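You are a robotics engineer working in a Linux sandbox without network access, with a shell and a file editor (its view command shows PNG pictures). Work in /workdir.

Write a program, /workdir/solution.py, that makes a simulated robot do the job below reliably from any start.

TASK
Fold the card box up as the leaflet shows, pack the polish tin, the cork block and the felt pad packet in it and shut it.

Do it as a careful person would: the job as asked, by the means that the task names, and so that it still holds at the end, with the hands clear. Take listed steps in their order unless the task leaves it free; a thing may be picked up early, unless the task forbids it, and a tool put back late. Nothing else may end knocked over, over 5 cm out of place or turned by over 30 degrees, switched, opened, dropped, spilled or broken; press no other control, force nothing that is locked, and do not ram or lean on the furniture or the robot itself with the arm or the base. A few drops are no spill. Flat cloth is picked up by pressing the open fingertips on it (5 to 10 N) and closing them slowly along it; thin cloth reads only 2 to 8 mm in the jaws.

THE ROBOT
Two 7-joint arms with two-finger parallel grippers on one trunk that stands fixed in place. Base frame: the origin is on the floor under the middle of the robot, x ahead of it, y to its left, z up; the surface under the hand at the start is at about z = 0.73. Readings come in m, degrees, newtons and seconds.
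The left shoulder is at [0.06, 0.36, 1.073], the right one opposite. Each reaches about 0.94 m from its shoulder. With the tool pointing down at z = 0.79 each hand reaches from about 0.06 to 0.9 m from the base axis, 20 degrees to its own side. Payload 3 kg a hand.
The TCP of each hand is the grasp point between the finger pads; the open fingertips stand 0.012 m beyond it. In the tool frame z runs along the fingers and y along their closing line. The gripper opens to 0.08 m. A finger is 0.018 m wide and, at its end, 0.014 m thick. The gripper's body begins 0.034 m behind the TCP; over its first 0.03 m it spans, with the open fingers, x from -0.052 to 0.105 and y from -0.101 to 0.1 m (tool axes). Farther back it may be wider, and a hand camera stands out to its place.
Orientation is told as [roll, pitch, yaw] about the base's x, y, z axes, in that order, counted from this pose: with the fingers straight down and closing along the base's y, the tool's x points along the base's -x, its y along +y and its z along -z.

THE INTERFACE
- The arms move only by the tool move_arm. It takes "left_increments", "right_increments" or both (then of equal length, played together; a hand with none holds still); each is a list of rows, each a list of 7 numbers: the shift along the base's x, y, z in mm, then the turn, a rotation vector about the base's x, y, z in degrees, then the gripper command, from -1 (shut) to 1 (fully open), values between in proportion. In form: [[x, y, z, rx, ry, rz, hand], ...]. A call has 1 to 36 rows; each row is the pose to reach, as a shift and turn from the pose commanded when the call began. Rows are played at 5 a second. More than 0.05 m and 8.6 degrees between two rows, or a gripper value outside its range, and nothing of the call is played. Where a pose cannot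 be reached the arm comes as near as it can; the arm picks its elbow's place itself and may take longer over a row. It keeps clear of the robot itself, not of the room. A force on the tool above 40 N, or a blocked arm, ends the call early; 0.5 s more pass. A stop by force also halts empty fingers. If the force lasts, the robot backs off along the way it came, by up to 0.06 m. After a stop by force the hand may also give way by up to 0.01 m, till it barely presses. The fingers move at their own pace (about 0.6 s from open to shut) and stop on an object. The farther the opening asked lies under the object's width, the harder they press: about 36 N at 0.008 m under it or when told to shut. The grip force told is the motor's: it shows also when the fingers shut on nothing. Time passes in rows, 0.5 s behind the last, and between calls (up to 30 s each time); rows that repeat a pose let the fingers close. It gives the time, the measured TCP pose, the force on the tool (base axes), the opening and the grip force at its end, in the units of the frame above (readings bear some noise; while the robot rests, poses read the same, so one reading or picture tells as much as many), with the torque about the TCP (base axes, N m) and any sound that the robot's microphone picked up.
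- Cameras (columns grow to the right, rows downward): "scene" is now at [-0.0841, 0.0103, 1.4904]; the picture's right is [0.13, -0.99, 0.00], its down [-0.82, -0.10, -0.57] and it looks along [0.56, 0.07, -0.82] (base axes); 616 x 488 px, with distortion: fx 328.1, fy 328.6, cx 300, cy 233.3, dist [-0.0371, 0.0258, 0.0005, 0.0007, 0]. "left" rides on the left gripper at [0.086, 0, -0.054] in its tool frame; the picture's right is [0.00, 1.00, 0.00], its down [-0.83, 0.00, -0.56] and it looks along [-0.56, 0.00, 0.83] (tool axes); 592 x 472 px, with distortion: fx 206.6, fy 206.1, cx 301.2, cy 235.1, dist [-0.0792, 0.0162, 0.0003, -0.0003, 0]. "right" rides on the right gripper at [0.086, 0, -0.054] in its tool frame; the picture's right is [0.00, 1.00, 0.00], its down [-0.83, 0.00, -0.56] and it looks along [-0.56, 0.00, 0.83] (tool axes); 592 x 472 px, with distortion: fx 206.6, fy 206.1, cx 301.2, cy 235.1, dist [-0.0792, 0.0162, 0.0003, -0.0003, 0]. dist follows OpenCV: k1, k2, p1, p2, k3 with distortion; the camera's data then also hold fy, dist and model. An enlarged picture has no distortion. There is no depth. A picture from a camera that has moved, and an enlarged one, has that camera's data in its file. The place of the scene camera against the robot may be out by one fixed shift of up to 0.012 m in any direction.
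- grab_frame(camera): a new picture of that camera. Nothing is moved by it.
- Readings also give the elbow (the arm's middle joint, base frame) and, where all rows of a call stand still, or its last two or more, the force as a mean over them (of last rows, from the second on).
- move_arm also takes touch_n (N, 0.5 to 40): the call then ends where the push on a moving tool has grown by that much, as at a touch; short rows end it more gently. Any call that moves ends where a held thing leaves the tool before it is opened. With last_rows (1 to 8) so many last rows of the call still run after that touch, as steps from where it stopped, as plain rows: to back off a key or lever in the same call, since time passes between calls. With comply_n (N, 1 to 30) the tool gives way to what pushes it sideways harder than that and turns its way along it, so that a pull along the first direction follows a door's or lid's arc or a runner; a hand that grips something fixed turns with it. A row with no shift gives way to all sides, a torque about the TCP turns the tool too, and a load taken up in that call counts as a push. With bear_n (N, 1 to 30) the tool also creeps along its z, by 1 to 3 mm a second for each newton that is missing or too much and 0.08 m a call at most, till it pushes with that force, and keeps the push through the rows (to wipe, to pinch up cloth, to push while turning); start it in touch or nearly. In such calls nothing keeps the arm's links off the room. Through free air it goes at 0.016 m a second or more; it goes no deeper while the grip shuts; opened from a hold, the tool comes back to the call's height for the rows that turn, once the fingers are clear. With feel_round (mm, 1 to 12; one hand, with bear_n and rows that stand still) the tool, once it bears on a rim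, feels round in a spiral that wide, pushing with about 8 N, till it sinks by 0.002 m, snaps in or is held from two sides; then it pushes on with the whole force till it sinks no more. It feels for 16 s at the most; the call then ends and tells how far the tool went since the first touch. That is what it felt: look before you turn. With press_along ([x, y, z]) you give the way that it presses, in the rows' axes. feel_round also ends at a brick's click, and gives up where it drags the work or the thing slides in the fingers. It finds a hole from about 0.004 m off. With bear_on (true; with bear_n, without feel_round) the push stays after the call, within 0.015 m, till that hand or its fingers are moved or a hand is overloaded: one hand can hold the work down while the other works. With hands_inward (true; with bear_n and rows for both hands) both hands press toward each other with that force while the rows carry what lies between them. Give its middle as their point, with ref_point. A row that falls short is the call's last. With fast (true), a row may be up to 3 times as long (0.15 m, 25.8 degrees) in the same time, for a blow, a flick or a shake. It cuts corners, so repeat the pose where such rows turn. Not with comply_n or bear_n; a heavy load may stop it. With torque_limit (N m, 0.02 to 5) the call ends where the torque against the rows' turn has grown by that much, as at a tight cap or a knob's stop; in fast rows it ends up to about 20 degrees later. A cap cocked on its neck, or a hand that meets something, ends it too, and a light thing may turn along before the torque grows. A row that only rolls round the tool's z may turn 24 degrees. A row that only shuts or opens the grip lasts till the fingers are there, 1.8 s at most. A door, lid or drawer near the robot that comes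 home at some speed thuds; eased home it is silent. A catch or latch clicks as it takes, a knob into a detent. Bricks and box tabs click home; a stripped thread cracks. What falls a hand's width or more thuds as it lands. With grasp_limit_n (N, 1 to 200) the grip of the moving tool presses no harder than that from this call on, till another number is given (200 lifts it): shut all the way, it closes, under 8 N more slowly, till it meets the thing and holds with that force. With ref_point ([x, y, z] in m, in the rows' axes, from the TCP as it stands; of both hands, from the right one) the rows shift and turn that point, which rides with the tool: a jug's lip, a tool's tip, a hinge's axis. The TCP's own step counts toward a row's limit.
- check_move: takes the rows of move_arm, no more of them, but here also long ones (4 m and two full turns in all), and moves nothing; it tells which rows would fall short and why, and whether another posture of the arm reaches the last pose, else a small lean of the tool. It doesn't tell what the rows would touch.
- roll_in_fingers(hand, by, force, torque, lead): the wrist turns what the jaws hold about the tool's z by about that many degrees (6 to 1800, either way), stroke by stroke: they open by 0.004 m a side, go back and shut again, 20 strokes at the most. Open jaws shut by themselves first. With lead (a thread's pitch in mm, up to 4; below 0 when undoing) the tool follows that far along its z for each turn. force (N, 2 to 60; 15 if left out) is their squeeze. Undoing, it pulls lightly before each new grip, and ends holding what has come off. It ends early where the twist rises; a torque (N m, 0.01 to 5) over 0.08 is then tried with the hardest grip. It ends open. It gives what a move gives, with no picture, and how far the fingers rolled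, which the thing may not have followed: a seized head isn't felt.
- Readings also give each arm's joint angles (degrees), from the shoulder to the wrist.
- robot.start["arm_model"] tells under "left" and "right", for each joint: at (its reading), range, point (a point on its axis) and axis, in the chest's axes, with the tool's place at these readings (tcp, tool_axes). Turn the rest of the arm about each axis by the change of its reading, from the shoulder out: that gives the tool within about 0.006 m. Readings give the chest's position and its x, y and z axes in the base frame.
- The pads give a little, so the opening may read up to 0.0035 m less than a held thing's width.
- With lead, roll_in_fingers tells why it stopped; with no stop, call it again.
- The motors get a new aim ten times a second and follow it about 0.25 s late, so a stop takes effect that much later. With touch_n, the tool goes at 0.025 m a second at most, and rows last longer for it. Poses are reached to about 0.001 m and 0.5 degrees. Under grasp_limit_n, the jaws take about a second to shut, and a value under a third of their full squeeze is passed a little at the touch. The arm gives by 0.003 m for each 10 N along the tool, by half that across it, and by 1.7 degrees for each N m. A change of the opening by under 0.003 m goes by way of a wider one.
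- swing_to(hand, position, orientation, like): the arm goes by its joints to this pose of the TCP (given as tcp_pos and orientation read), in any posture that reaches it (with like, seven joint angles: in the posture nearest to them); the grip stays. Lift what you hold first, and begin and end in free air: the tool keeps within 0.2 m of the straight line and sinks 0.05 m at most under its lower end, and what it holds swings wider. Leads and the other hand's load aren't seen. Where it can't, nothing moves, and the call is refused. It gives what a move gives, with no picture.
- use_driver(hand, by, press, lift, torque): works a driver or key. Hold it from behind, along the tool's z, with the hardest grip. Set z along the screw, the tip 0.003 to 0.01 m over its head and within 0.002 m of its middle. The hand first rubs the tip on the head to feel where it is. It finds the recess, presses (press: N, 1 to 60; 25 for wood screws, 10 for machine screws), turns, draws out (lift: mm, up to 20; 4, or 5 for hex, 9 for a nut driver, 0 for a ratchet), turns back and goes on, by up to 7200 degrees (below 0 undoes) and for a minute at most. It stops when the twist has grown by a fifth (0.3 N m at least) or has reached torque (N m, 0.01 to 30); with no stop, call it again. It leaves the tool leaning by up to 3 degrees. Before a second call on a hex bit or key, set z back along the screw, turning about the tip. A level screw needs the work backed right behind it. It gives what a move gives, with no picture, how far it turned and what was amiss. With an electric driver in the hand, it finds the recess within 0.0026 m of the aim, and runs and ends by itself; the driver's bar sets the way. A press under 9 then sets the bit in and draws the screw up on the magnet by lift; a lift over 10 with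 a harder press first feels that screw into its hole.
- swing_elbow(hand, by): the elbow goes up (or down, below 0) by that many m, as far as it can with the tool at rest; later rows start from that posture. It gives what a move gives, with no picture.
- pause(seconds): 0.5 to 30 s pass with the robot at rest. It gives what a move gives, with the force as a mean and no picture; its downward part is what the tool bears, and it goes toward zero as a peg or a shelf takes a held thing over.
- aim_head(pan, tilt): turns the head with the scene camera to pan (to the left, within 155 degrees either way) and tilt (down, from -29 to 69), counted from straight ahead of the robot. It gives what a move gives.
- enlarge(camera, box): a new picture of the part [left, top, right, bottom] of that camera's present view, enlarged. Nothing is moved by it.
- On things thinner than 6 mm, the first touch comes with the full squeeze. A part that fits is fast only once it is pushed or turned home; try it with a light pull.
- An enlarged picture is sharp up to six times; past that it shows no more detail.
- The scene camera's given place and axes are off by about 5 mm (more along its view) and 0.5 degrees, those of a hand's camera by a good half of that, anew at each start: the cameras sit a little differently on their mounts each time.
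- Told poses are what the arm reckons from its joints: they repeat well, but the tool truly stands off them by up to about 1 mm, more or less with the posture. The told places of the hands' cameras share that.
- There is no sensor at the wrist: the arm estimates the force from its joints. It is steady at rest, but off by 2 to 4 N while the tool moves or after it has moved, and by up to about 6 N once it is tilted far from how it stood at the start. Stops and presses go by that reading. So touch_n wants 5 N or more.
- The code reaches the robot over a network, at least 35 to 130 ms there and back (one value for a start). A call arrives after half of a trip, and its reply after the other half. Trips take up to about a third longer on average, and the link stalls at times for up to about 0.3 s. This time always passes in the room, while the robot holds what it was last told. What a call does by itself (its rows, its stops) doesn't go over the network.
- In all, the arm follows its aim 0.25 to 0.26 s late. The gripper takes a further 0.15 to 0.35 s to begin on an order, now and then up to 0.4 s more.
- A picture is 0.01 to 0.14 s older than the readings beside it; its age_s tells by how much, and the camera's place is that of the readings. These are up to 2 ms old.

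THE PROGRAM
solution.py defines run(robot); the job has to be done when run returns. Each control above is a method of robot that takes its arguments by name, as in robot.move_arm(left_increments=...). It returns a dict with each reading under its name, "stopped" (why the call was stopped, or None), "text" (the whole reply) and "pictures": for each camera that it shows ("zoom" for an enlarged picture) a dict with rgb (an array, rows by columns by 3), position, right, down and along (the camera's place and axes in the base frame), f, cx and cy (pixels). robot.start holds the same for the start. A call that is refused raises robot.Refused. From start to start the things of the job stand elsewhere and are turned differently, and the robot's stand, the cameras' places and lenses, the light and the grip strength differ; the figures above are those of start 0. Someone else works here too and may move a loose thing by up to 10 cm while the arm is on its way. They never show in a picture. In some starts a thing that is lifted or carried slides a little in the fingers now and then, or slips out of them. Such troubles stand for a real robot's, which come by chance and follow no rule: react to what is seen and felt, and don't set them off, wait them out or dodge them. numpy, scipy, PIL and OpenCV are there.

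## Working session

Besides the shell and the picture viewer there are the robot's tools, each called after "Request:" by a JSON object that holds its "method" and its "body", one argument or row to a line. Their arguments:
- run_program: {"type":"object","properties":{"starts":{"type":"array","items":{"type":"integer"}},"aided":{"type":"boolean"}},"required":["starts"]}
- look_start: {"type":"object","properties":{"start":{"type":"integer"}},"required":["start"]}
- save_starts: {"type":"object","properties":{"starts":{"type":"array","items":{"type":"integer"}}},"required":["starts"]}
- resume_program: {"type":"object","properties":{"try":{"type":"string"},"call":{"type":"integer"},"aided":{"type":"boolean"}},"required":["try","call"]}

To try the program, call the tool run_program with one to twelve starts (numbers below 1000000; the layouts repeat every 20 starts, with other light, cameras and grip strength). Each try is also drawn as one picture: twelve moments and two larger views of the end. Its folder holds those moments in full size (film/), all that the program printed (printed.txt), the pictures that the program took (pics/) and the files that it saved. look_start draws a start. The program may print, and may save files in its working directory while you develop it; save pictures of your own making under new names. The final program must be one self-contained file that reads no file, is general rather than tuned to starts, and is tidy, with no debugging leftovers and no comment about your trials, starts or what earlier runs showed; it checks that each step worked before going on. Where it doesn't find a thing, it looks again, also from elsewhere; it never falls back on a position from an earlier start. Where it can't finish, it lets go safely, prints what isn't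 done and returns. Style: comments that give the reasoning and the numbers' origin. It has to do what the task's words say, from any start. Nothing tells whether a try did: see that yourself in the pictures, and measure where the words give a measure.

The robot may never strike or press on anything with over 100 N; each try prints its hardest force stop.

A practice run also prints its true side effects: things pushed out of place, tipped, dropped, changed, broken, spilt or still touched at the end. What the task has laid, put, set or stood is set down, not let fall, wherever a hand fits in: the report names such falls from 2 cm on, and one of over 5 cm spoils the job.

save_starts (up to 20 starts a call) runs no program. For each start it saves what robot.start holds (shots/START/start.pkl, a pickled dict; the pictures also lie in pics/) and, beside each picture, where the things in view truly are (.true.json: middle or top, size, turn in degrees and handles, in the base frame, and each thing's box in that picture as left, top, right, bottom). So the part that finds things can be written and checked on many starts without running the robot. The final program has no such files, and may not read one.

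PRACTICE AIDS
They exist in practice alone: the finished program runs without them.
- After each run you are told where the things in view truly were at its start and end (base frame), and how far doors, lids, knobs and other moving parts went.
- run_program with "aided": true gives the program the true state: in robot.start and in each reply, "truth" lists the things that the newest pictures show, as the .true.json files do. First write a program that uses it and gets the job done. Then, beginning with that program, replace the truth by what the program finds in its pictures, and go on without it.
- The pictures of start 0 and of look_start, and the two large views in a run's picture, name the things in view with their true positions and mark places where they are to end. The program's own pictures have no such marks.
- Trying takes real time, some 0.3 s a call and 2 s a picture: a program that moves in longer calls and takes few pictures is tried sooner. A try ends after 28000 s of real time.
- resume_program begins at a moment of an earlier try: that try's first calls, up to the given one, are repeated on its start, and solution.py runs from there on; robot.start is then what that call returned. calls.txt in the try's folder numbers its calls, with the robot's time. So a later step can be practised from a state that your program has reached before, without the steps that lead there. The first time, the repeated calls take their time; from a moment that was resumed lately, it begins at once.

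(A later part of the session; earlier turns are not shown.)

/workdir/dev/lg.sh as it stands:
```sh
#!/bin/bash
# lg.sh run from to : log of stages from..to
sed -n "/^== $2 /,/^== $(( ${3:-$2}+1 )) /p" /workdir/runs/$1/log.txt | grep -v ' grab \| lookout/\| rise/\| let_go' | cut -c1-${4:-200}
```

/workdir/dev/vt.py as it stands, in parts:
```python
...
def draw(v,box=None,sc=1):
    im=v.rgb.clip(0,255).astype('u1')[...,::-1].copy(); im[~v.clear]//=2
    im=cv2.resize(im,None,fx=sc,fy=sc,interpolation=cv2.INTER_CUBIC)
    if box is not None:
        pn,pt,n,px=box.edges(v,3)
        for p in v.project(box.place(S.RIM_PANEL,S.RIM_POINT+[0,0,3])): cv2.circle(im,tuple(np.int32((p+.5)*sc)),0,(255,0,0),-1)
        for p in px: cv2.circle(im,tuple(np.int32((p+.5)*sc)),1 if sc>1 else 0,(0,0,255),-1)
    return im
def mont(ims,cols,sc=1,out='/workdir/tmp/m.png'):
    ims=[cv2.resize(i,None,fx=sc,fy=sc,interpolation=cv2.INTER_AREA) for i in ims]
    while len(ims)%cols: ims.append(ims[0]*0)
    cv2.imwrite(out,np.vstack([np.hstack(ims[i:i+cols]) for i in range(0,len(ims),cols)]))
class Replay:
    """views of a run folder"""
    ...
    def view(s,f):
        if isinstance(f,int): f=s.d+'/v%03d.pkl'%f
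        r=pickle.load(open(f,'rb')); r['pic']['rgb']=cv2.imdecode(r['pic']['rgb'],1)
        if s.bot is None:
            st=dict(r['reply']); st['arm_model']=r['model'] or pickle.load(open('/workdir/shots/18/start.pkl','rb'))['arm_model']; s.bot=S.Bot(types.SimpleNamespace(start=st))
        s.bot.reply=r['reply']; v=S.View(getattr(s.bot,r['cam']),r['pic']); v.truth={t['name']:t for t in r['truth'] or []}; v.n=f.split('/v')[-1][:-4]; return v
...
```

```bash
cd /workdir; for s in 2 1 0 14; do grep "==" runs/034_start$s/log.txt | cut -c1-40 | tr '\n' ';' | sed 's/== //g; s/the //g'; echo; grep LOOK runs/034_start$s/log.txt | head -5 | tail -3; done; echo; dev/lg.sh 034_start2 5 5 150 | sed -n '/roll_front/,$p'; dev/lg.sh 034_start1 5 5 150| sed -n '/LOOK/,$p';  dev/lg.sh 034_start14 5 5 150| sed -n '/LOOK/,$p' | head -24
```

```text
0 finding everything t=0 ;1 making room t=7 ;2 far side t=152 [(array([-1.5, -;3 near side t=202 ;4 front ears t=250 ;5 front wall t=294 ;6 back ears t=393 ;7 back wall t=434 ;8 wings and flap t=466 ;
   LOOK 529.9,-107.6,y1.8 n254 fs=85 ffe=83 ns=88 nfe=83
   LOOK 527.6,-106.3,y1.6 n241 fw=47 fs=85 ffe=83 ns=87 nfe=83
   LOOK 524.4,-106.9,y1.5 n236 fw=87 wt=78 iw=96 fs=90 ffe=83 ns=91 nfe=83
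0 finding everything t=0 ;1 making room t=7 ;2 far side t=107 [(array([ 1.5, -;3 near side t=155 ;4 front ears t=202 ;5 front wall t=248 ;6 back ears t=352 ;7 back wall t=395 ;8 wings and flap t=427 ;
   LOOK 529.4,105.5,y-2.0 n234 fs=86 ffe=84 ns=120 nfe=96
   LOOK 526.9,104.5,y-1.4 n214 fw=48 fs=85 ffe=84 ns=123 nfe=96
   LOOK 540.3,107.5,y-7.2 n40 fw=84 wt=72 iw=90 fs=72 ffe=84 ns=104 nfe=96
0 finding everything t=0 ;1 making room t=7 ;2 far side t=88 [(array([ 0.5, -3;3 near side t=135 ;4 front ears t=181 ;5 front wall t=226 ;6 back ears t=320 ;7 back wall t=365 ;8 wings and flap t=398 ;
   LOOK 401.4,-105.5,y0.2 n224 fs=111 ffe=84 ns=88 nfe=83
   LOOK 399.2,-104.4,y-0.5 n219 fw=48 fs=111 ffe=84 ns=89 nfe=83
   LOOK 400.4,-104.4,y-0.6 n216 fw=88 wt=90 iw=90 fs=111 ffe=84 ns=91 nfe=83
0 finding everything t=0 ;1 making room t=7 ;2 far side t=136 [(array([-0. ,  ;3 near side t=184 ;4 front ears t=231 ;5 front wall t=276 ;
   LOOK 532.6,-110.3,y1.5 n235 fs=87 ffe=83 ns=111 nfe=90
   LOOK 531.1,-109.9,y1.6 n239 fw=47 fs=87 ffe=83 ns=110 nfe=90
   LOOK 531.1,-109.9,y1.6 n239 fw=47 fs=87 ffe=83 ns=110 nfe=90

213 swin roll_front/front_wall R(507,-347,130.0) F 2,-1,0|-1,0,2  
214 swin hold_base/roll_front L(571,-55,145.6) F 1,-2,0|-1,-1,1  
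215  hold/hold_base L(571,-55,24.5) F 0,-2,0|-1,-2,1  
216  hold/hold_base L(572,-55,15.0) F -8,4,23|-1,-1,1  
217  bear/hold L(572,-55,14.9) F -3,1,25|-1,-2,1  box=529,-108,y1,t0
218  bear/hold L(572,-55,14.8) F -2,2,27|-1,-2,1  
219  roll_front R(505,-328,56.0) F -1,2,26|-1,-1,0  
220  roll_front R(503,-236,78.4) F -1,3,27|-3,-3,0  iw=3 wt=26 fw=79 Lfe=88 Rfe=88
221  roll_front R(503,-182,45.4) F 0,2,26|2,-6,8  iw=40 wt=74 Lfe=95 fw=91 Rs=88 Rfe=95 Ls=88
224  roll_front L(565,66,149.1) F 0,-2,-1|1,-3,2  iw=39 wt=78 fw=90
225  roll_front R(502,-180,18.5) F 0,-1,0|-1,-1,3  box=528,-108,y2,t0 Lfe=90 wt=97 Rfe=90 Ls=90 Rs=90
226  roll_front R(504,-185,24.3) F 0,-2,-1|0,1,8  box=529,-107,y2,t1 iw=61 Lfe=91 fw=91 wt=96 Rfe=91 bw=1
227  roll_front R(503,-190,23.1) F -1,-2,0|2,1,7  box=528,-111,y2,t1 iw=66 Lfe=92 wt=92 Rfe=92
228  roll_front R(503,-196,19.0) F 0,-1,-1|-1,-2,4  box=528,-107,y2,t0 fw=90 Lfe=90 iw=109 wt=71 Rfe=90 Rs=88 bw=0
229  grip/roll_front R(502,-196,18.2) F 0,-1,-1|0,-2,1  iw=100 wt=79 Rs=89
231  grip/roll_front R(502,-196,79.8) F 0,-2,0|0,-1,-1  
232  hold/roll_front R(530,-195,71.8) F 0,-1,-1|1,0,1  
233  hold/roll_front R(530,-193,63.0) F -1,-1,-1|-6,-2,27 heard: click, click wt=89 iw=90
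234  bear/hold R(530,-193,63.1) F -1,-2,-1|2,-1,18  
235  bear/hold R(530,-193,62.9) F -1,-2,0|-2,0,26  wt=90 iw=89
236  bear/hold R(530,-193,63.2) F 0,-2,0|5,0,21  
237 paus roll_front/front_wall L(564,66,149.3) R(530,-193,63.2) F -1,-2,0|4,0,22  
   LOOK 524.4,-106.9,y1.5 n236 fw=87 wt=78 iw=96 fs=90 ffe=83 ns=91 nfe=83
== 6 the back ears t=393 
   LOOK 526.9,104.5,y-1.4 n214 fw=48 fs=85 ffe=84 ns=123 nfe=96
178 swin roll_front/front_wall L(505,346,129.7) F -1,-2,1|0,1,-1  
179 swin hold_base/roll_front R(571,54,146.2) F -1,-2,1|2,0,-2  
180  hold/hold_base R(571,53,24.4) F -1,-1,1|2,0,-1  
181  hold/hold_base R(572,54,15.8) F -1,-1,0|-3,-4,23  
182  bear/hold R(572,54,15.7) F -1,-1,0|0,-3,24  box=528,106,y178,t0
183  roll_front L(504,327,55.9) F -1,0,-1|0,-2,23  
184  roll_front L(502,233,79.1) F -2,0,-1|1,-2,22  iw=3 wt=26 Ls=84 fw=79 Rfe=88 Lfe=88
185  roll_front L(501,180,46.2) F 1,1,8|2,-3,22  iw=42 wt=72 Rfe=95 fw=91 Ls=87 Lfe=95 Rs=87
188  roll_front R(565,-67,151.0) F 0,-2,3|2,1,-1  wt=75 fw=90
189  roll_front L(500,178,19.2) F -2,0,3|2,0,-2  iw=40 Rfe=91 wt=97 Lfe=91 Rs=90 Ls=90
190  roll_front L(502,183,25.0) F -2,-3,11|2,1,0  box=529,104,y178,t2 Rfe=92 iw=67 fw=91 wt=91 Lfe=92 bw=2
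191  roll_front L(502,190,22.1) F -4,1,10|1,1,-1  box=529,101,y178,t0 Rfe=90 fw=90 iw=110 wt=71 Lfe=90 bw=0
192  roll_front L(502,193,20.9) F -1,-1,6|1,1,-1  box=529,104,y178,t0 iw=109
193  grip/roll_front L(502,192,21.4) F 0,-2,3|2,2,-1  box=529,110,y178,t0 iw=92 fw=88 wt=70
195  grip/roll_front L(501,193,80.8) F -3,1,0|2,0,0  box=528,104,y178,t1 fw=90 iw=108 wt=72 bw=-2 lid=-2
196  hold/roll_front L(530,192,71.6) F -3,-1,-1|2,0,0  box=557,103,y178,t1 iw=109
197  hold/roll_front L(529,193,53.7) F -2,0,0|1,0,0  box=557,104,y179,t1
198  bear/hold L(529,192,47.5) F -1,1,-1|1,0,-1  box=557,103,y179,t1
199  bear/hold L(530,194,41.5) F -1,1,-1|2,0,-1  box=558,105,y179,t0
200  bear/hold L(531,193,35.3) F 0,0,-2|1,1,0  box=559,105,y179,t0 lid=-1
201  grip/lift L(531,194,35.3) F -1,0,-2|1,1,0  box=559,108,y179,t0 iw=108 wt=70 lid=0 bw=0
206  part/retreat L(530,300,220.0) F -2,-3,1|2,0,-1  
207  part/retreat R(565,-186,220.3) F -1,-1,1|3,0,-2  
208 swin rest/retreat L(380,330,320.3) F 0,-2,0|2,1,-1  
209 swin rest/retreat R(380,-330,320.6) F -2,-1,0|3,0,-1  
   LOOK 540.3,107.5,y-7.2 n40 fw=84 wt=72 iw=90 fs=72 ffe=84 ns=104 nfe=96
== 6 the back ears t=352 
   LOOK 531.1,-109.9,y1.6 n239 fw=47 fs=87 ffe=83 ns=110 nfe=90
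211 swin roll_front/front_wall R(510,-352,130.1) F 1,-1,0|-4,1,-2  
212 swin hold_base/roll_front L(574,-58,146.1) F -1,0,0|-3,2,-2  
213  hold/hold_base L(575,-59,24.3) F 0,0,0|-3,1,-2  
214  hold/hold_base L(575,-59,15.4) F -6,6,24|-3,2,-2  box=531,-111,y1,t0
215  bear/hold L(575,-59,15.3) F -3,3,25|-4,2,-3  
216  bear/hold L(575,-59,15.3) F 0,3,27|-4,3,-3  
217  roll_front R(509,-332,55.1) F 0,3,26|-2,2,-2  
218  roll_front R(507,-239,78.9) F -1,2,27|-4,0,-2  iw=3 wt=21 Rs=84 fw=81 Lfe=88 Rfe=88
219  roll_front R(506,-186,45.7) F 0,1,26|-2,-4,6  iw=46 wt=69 fw=91 Lfe=95 Rs=87 Rfe=95 Ls=87
222  roll_front L(568,62,149.5) F 1,1,-1|-1,1,2  wt=71 fw=90
223  roll_front R(505,-183,19.0) F 1,-1,-1|-1,-1,5  box=529,-110,y2,t0 iw=44 fw=88 Lfe=90 wt=94 Rfe=90 Ls=90 Rs=90
224  roll_front R(507,-189,24.0) F -1,0,-1|0,3,11  box=530,-109,y2,t1 iw=74 fw=91 Lfe=92 wt=87 Rfe=92 bw=1
225  roll_front R(506,-195,20.8) F 0,1,-1|-1,2,9  box=530,-106,y2,t0 fw=90 iw=109 Lfe=90 wt=71 Rfe=90 bw=0
226  roll_front R(506,-198,19.8) F -1,-1,0|0,3,5  box=529,-109,y2,t0 iw=110
227  grip/roll_front R(506,-198,18.6) F 0,0,0|-1,2,6  box=529,-113,y2,t0 fw=89 iw=92 wt=74
229  grip/roll_front R(506,-199,79.4) F 0,0,0|-2,0,0  box=529,-110,y2,t0 fw=90 iw=110 wt=70 bw=-2 lid=-2
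230  hold/roll_front R(534,-198,71.5) F 0,0,0|0,2,1  box=557,-109,y2,t0
231  hold/roll_front R(534,-198,53.1) F 0,1,-1|-1,3,2  box=558,-108,y1,t1
232  bear/hold R(534,-198,46.8) F 0,2,-1|-1,1,0  box=558,-109,y1,t1
233  bear/hold R(534,-197,40.7) F 1,2,-2|-1,1,0  box=558,-108,y2,t1
234  bear/hold R(533,-198,35.2) F 0,1,-2|-1,2,2  box=558,-109,y1,t1 lid=-1
237  grip/lift R(533,-198,35.2) F 0,0,-1|0,2,2  box=558,-116,y2,t2 iw=93 fw=88 wt=66 Rs=89 lid=1 bw=1
240  part/retreat L(568,183,220.7) F 0,0,-1|-2,-1,0  box=557,-126,y2,t20
```

```bash
cd /workdir; dev/lg.sh 034_start2 6 8 150 | grep -v "bear/hold" | head -120
```

```text
== 6 the back ears t=393 
244 swin ears L(520,63,149.1) F 0,-1,0|0,0,0  
245 swin hold_rim/ears R(527,-211,154.1) F -1,-1,0|-1,-2,1  
246  hold/hold_rim R(527,-188,73.3) F -1,-1,0|0,-1,1  
247  hold/hold_rim R(527,-188,64.4) F -1,-2,0|-6,-1,22  fw=90
249  ear L(573,-38,40.0) F -2,-1,-2|1,-2,20  Rbe=146
250 paus ear/ears L(573,-38,40.0) R(527,-188,64.4) F -2,-2,-2|2,-1,19  
251  ear L(589,20,74.4) F 1,-2,0|2,-1,18  Rbe=84
252  ear L(471,-41,39.8) F 1,-1,-1|1,-1,19  Lbe=149
253 paus ear/ears L(471,-41,39.8) R(527,-188,64.4) F 0,0,-1|1,-1,19  
254  ear L(452,17,74.1) F -1,-2,-1|1,-1,18  Lbe=86
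255   L(520,63,151.2) F 0,-1,0|0,-2,19  wt=91
   LOOK 523.2,-107.2,y1.4 n301 fw=90 wt=90 iw=90 fs=90 ffe=83 fbe=84 ns=91 nfe=83 nbe=84
== 7 the back wall t=434 
262 swin hold_rim/raise_back R(526,-217,152.6) F 0,-1,0|0,-1,-1  
263  hold/hold_rim R(526,-195,71.1) F 1,0,0|0,-1,1  
264  hold/hold_rim R(525,-194,63.2) F 1,-1,0|-7,-1,23  fw=90
267 swin raise_back/back_wall L(513,272,126.1) F -1,-2,0|-2,-2,23  
268  raise_back R(526,-207,62.4) F -1,-1,0|-2,-2,21  box=525,-111,y1,t13 wt=92 iw=87 fw=89 lid=-1
269  raise_back L(515,234,39.5) F -1,1,0|-1,-2,22  wt=93 iw=86 Rs=90
270  raise_back R(526,-195,62.7) F -1,0,-1|-3,-4,24  box=525,-108,y1,t1 fl=1 fw=90 lid=7
271  raise_back L(522,-51,218.4) F -1,0,-1|-1,-4,23  wt=94 fl=2 iw=85 lid=32
272  raise_back L(516,210,101.6) F 0,-2,-1|1,-1,22  box=525,-108,y1,t0 fw=89 fl=1 lid=12
273  raise_back L(515,269,181.4) F -1,-2,-2|2,-1,22  
   LOOK 523.4,-108.4,y1.1 n281 fw=90 wt=90 iw=90 bw=25 lid=13 fs=90 ffe=83 fbe=84 ns=91 nfe=83 nbe=84
== 8 the wings and the flap t=466 
280 swin press_lid/lid_rims L(516,251,219.9) F 0,-2,-2|1,-1,1  
281 swin press_lid/lid_rims R(522,-48,190.2) F -1,-2,0|-3,-3,0  bw=26
282  press_lid R(520,35,79.2) F -1,-2,0|-1,-2,1  
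283  press_lid R(520,87,17.7) F -1,-2,-1|-1,-2,1  box=524,-98,y1,t25 lid=6 bw=20
284  press_lid R(520,88,16.4) F -2,-2,-1|-7,-6,17  box=524,-97,y1,t26 Lbe=85
285  bear/press_lid R(520,88,16.3) F -1,-2,-1|-5,-4,24  
286  bear/press_lid R(520,88,16.2) F -1,-1,-1|-3,-3,26  
287 swin look_at_lid/lid_rims L(517,200,159.9) F 0,0,0|-2,-1,26  
   LOOK 524.1,-105.5,y1.5 n85 base=38 fw=90 wt=90 iw=90 fs=90 ffe=83 fbe=84 ns=91 nfe=83 nbe=84
289  bear/wing R(520,88,16.3) F 0,0,0|-3,-3,25  
290 swin wing/lid_rims L(581,201,124.8) F -2,-1,-1|-4,-4,26  
291  wing L(662,174,74.9) F -1,-1,-1|-4,-3,25  iw=86
292  lift/wing L(658,174,15.7) F -1,-2,0|-3,-3,25  
293  lift/wing L(651,174,17.1) F 10,-1,0|-4,-4,25  Rw=2
294  lift/wing L(644,175,35.6) F 8,1,-1|-6,-2,25  box=525,-97,y2,t26 Rw=31
295  lift/wing L(661,174,15.9) F 0,-1,-1|-5,-2,22  Rw=12
296  lift/wing L(636,173,39.4) F 4,-1,-4|-6,-2,25  Rw=52
297  push_over/wing L(582,172,22.6) F -2,-1,5|-6,-2,24  Rw=168
298 paus push_over/wing L(582,172,22.3) R(519,88,16.4) F -2,-1,5|-6,-2,24  Rw=169
299  push_over/wing L(587,172,99.6) F 0,-1,-1|-5,-2,24  Rw=98
300  wing L(587,202,119.7) F 0,-2,-1|-6,-3,25  
301 swin look_at_lid/lid_rims L(516,194,160.4) F 0,0,0|-6,-3,25  
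   LOOK 524.9,-104.9,y2.0 n63 base=38 fw=90 wt=90 iw=90 fs=90 ffe=83 fbe=84 fw=119 ns=91 nfe=83 nbe=84
303  bear/wing R(519,88,16.5) F 1,0,-1|2,0,23  
304  bear/wing R(519,88,16.4) F 1,0,-2|0,-1,26  
305  bear/wing R(519,88,16.5) F 0,-1,-2|3,-1,24  
306 swin wing/lid_rims L(448,199,124.6) F -1,-1,0|3,-2,25  
307  wing L(371,166,75.0) F 0,-2,0|3,-1,24  
308  lift/wing L(375,165,16.2) F 0,-1,-1|3,-1,24  
309  lift/wing L(381,166,14.7) F -9,-2,-1|2,-2,26  Lw=-1
310  lift/wing L(388,167,32.9) F -12,-2,-2|4,-1,23  Lw=27
311  lift/wing L(371,166,15.2) F -1,-1,0|3,-1,24  Lw=9
312  lift/wing L(395,166,39.2) F -6,-2,-2|4,-1,23  Lw=48
313  push_over/wing L(452,169,22.3) F 3,-1,5|4,0,23  Lw=169
314 paus push_over/wing L(451,169,21.9) R(519,88,16.4) F 2,-1,4|4,1,23  box=524,-97,y2,t26 Lw=170
315  push_over/wing L(444,169,99.5) F 0,-2,-1|4,-1,24  Lw=99
316  wing L(443,199,119.5) F 0,-2,-1|4,-2,25  
317 swin look_at_lid/lid_rims L(514,195,160.0) F 0,-2,0|4,-1,24  
   LOOK 524.9,-104.9,y2.0 n63 base=38 fw=90 wt=90 iw=90 fs=90 ffe=83 fbe=84 fw=119 ns=91 nfe=83 nbe=84
322  part/retreat L(515,300,219.6) F 0,-2,0|0,-2,1  
323  part/retreat R(513,-34,220.1) F -1,-2,0|0,-2,1  
324 swin rest/retreat L(380,330,320.2) F 0,-3,1|0,-3,1  
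325 swin rest/retreat R(380,-330,320.7) F -1,-2,0|2,-1,0  
   LOOK 521.0,-108.4,y2.2 n236 fw=90 wt=90 iw=90 bw=22 lid=6 fs=90 ffe=83 fbe=84 fw=102 ns=91 nfe=83 nbe=84
330 swin press_lid/lid_rims L(506,251,219.4) F 0,-3,-1|-2,-2,0  
331 swin press_lid/lid_rims R(518,-48,191.0) F 0,-2,-1|-2,0,1  
332  press_lid R(515,43,73.3) F 0,-1,-1|-2,-1,0  
333  press_lid R(513,87,17.0) F 0,-2,0|-1,-3,4  box=521,-99,y2,t25 lid=5 bw=19
334  press_lid R(514,87,16.6) F 0,-2,0|-6,-8,22  box=522,-99,y2,t25
335  bear/press_lid R(513,87,16.5) F 0,-2,0|-4,-2,24  
336 swin look_at_lid/lid_rims L(509,199,159.9) F 0,-1,0|-4,-2,24  
   LOOK 521.7,-106.6,y2.3 n59 base=28 fw=90 wt=90 iw=90 fs=90 ffe=83 fbe=84 fw=99 ns=91 nfe=83 nbe=84
338  bear/wing R(513,87,16.6) F 1,-1,0|2,-1,23  
339 swin wing/lid_rims L(444,196,125.0) F 0,-1,0|3,-1,22  
340  wing L(367,163,74.6) F -1,0,1|2,-2,23  
341  lift/wing L(371,163,15.2) F -1,-2,-1|3,-1,22  
342  lift/wing L(379,164,15.8) F 0,-2,0|4,0,20  box=521,-99,y2,t25
343  lift/wing L(383,164,16.1) F 0,-1,0|2,-1,23  
344  lift/wing L(387,164,16.2) F 0,1,0|3,0,20  
345  lift/wing L(391,164,15.2) F -2,-1,0|2,-2,23  
346  lift/wing L(396,164,15.9) F -1,-1,0|2,-2,23  
351  part/retreat L(396,285,220.1) F 0,-2,-1|-1,1,0  
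352  part/retreat R(509,-36,220.3) F 0,-1,0|-1,0,1  
353 swin rest/retreat L(380,330,319.5) F 0,-2,-1|-1,-1,0  
354 swin rest/retreat R(380,-330,320.5) F 0,-2,0|0,-3,1  
   LOOK 520.1,-109.8,y2.6 n246 fw=90 wt=90 iw=90 bw=20 lid=9 fs=90 ffe=83 fbe=84 fw=99 ns=91 nfe=83 nbe=84
359 swin press_lid/lid_rims L(504,250,220.2) F -1,-3,0|1,-1,0  
360 swin press_lid/lid_rims R(518,-49,190.1) F 0,-1,0|0,-2,0  
361  press_lid R(513,42,72.1) F -1,-1,0|-2,-3,0  
362  press_lid R(511,87,17.6) F 0,-2,0|0,-1,3  box=520,-100,y3,t24 lid=5 bw=19
363  press_lid R(511,87,16.8) F 0,-2,0|-8,-7,23  box=520,-99,y3,t25 lid=6
364  bear/press_lid R(511,87,16.8) F 0,-2,0|-3,-2,20  
365  bear/press_lid R(511,87,16.8) F -1,-2,0|-2,-3,25  
366 swin look_at_lid/lid_rims L(507,197,159.9) F 0,0,1|-3,-2,25  
   LOOK 521.1,-106.4,y2.9 n60 base=29 fw=90 wt=90 iw=90 fs=90 ffe=83 fbe=84 fw=99 ns=91 nfe=83 nbe=84
368  bear/wing R(511,87,16.8) F -1,-1,1|0,-3,23  
369 swin wing/lid_rims L(440,196,125.0) F -1,-2,0|0,-3,22  
370  wing L(363,162,74.8) F 0,0,0|0,-3,22  
371  lift/wing L(367,162,15.6) F -2,-1,0|0,-2,22  
372  lift/wing L(377,163,15.6) F -1,-1,0|0,-2,22  
373  lift/wing L(381,162,16.0) F -2,-2,-1|0,-3,22  
374  lift/wing L(384,163,15.4) F -1,-1,-1|0,-2,22  
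375  lift/wing L(388,163,16.0) F -1,-1,-1|0,-3,22  
376  lift/wing L(392,164,15.1) F -1,-1,0|0,-2,22  
381  part/retreat L(393,284,219.6) F -1,-1,0|-2,-2,-1  
382  part/retreat R(506,-34,220.2) F -2,-1,-2|0,0,1  
383 swin rest/retreat L(380,330,319.5) F 0,-1,0|-2,0,-1  
384 swin rest/retreat R(380,-330,320.2) F -1,-1,0|0,-1,0  
   LOOK 518.4,-109.0,y3.1 n248 fw=90 wt=90 iw=90 bw=20 lid=9 fs=90 ffe=83 fbe=84 fw=100 ns=91 nfe=83 nbe=84
389  part/retreat L(507,293,220.2) F -1,-1,1|2,0,2  
390  part/retreat R(528,-300,220.2) F -1,-2,0|-1,-2,1  
391 swin rest/retreat L(380,330,319.6) F 1,-1,1|-2,0,1  
392 swin rest/retreat R(379,-330,320.2) F 0,-1,0|0,0,2  
```

```bash
cd /workdir; python3 - <<'E'
import sys; sys.path.insert(0,'/workdir/dev')
from vt import *
ims=[]
R=Replay('034_start2')
for n in (288,302,318,328,329,390-2):
    try: v=R.view(n)
    except Exception as e: print(n,e); continue
    ims.append(draw(v))
mont(ims,3)
E
grep -n " grab " runs/034_start2/log.txt | tail -14 | cut -c1-60 | tr '\n' ' '
```

```text
273:261 grab look/look2  292:278 grab look/look2  293:279 grab look/look2  304:288 grab look/look2  319:302 grab look/look2  336:318 grab look/look2  347:328 grab look/look2  348:329 grab look/look2  357:337 grab look/look2  378:357 grab look/look2  379:358 grab look/look2  389:367 grab look/look2  410:387 grab look/look2  411:388 grab look/look2  
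```

View /workdir/tmp/m.png

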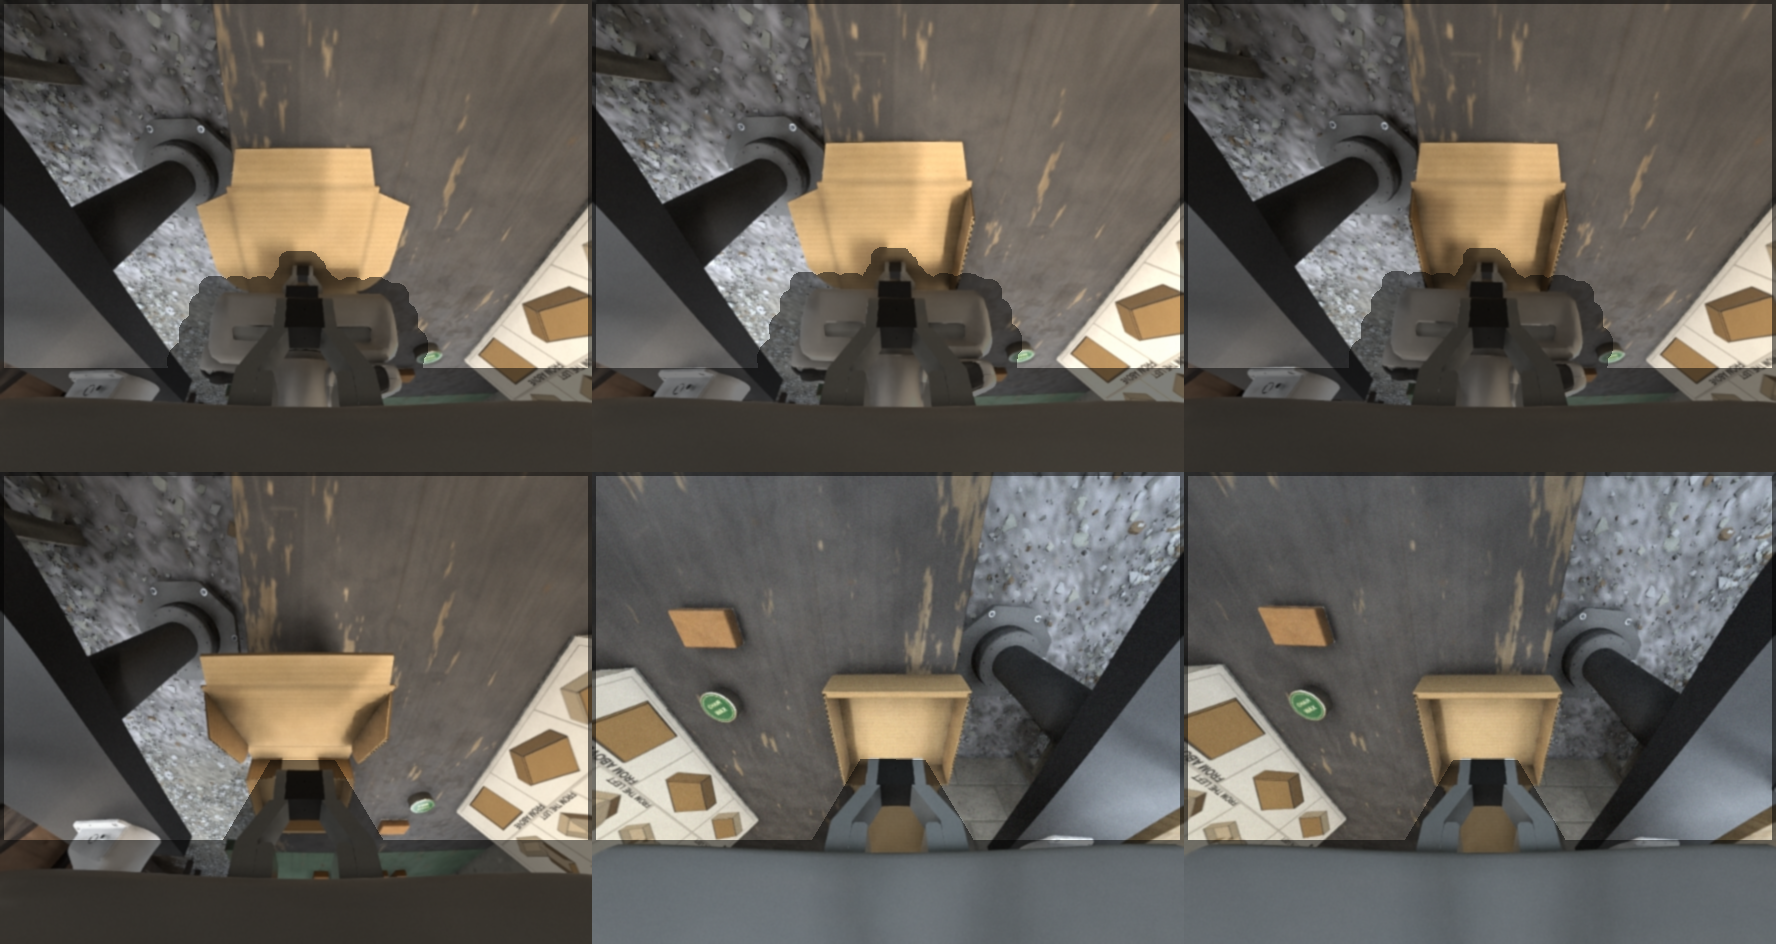

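```bash
cd /workdir; wc -l dev/p*.py
```

```text
  369 dev/p1.py
  331 dev/p2.py
  144 dev/p3.py
  392 dev/p4.py
  480 dev/p5.py
 1716 total
```

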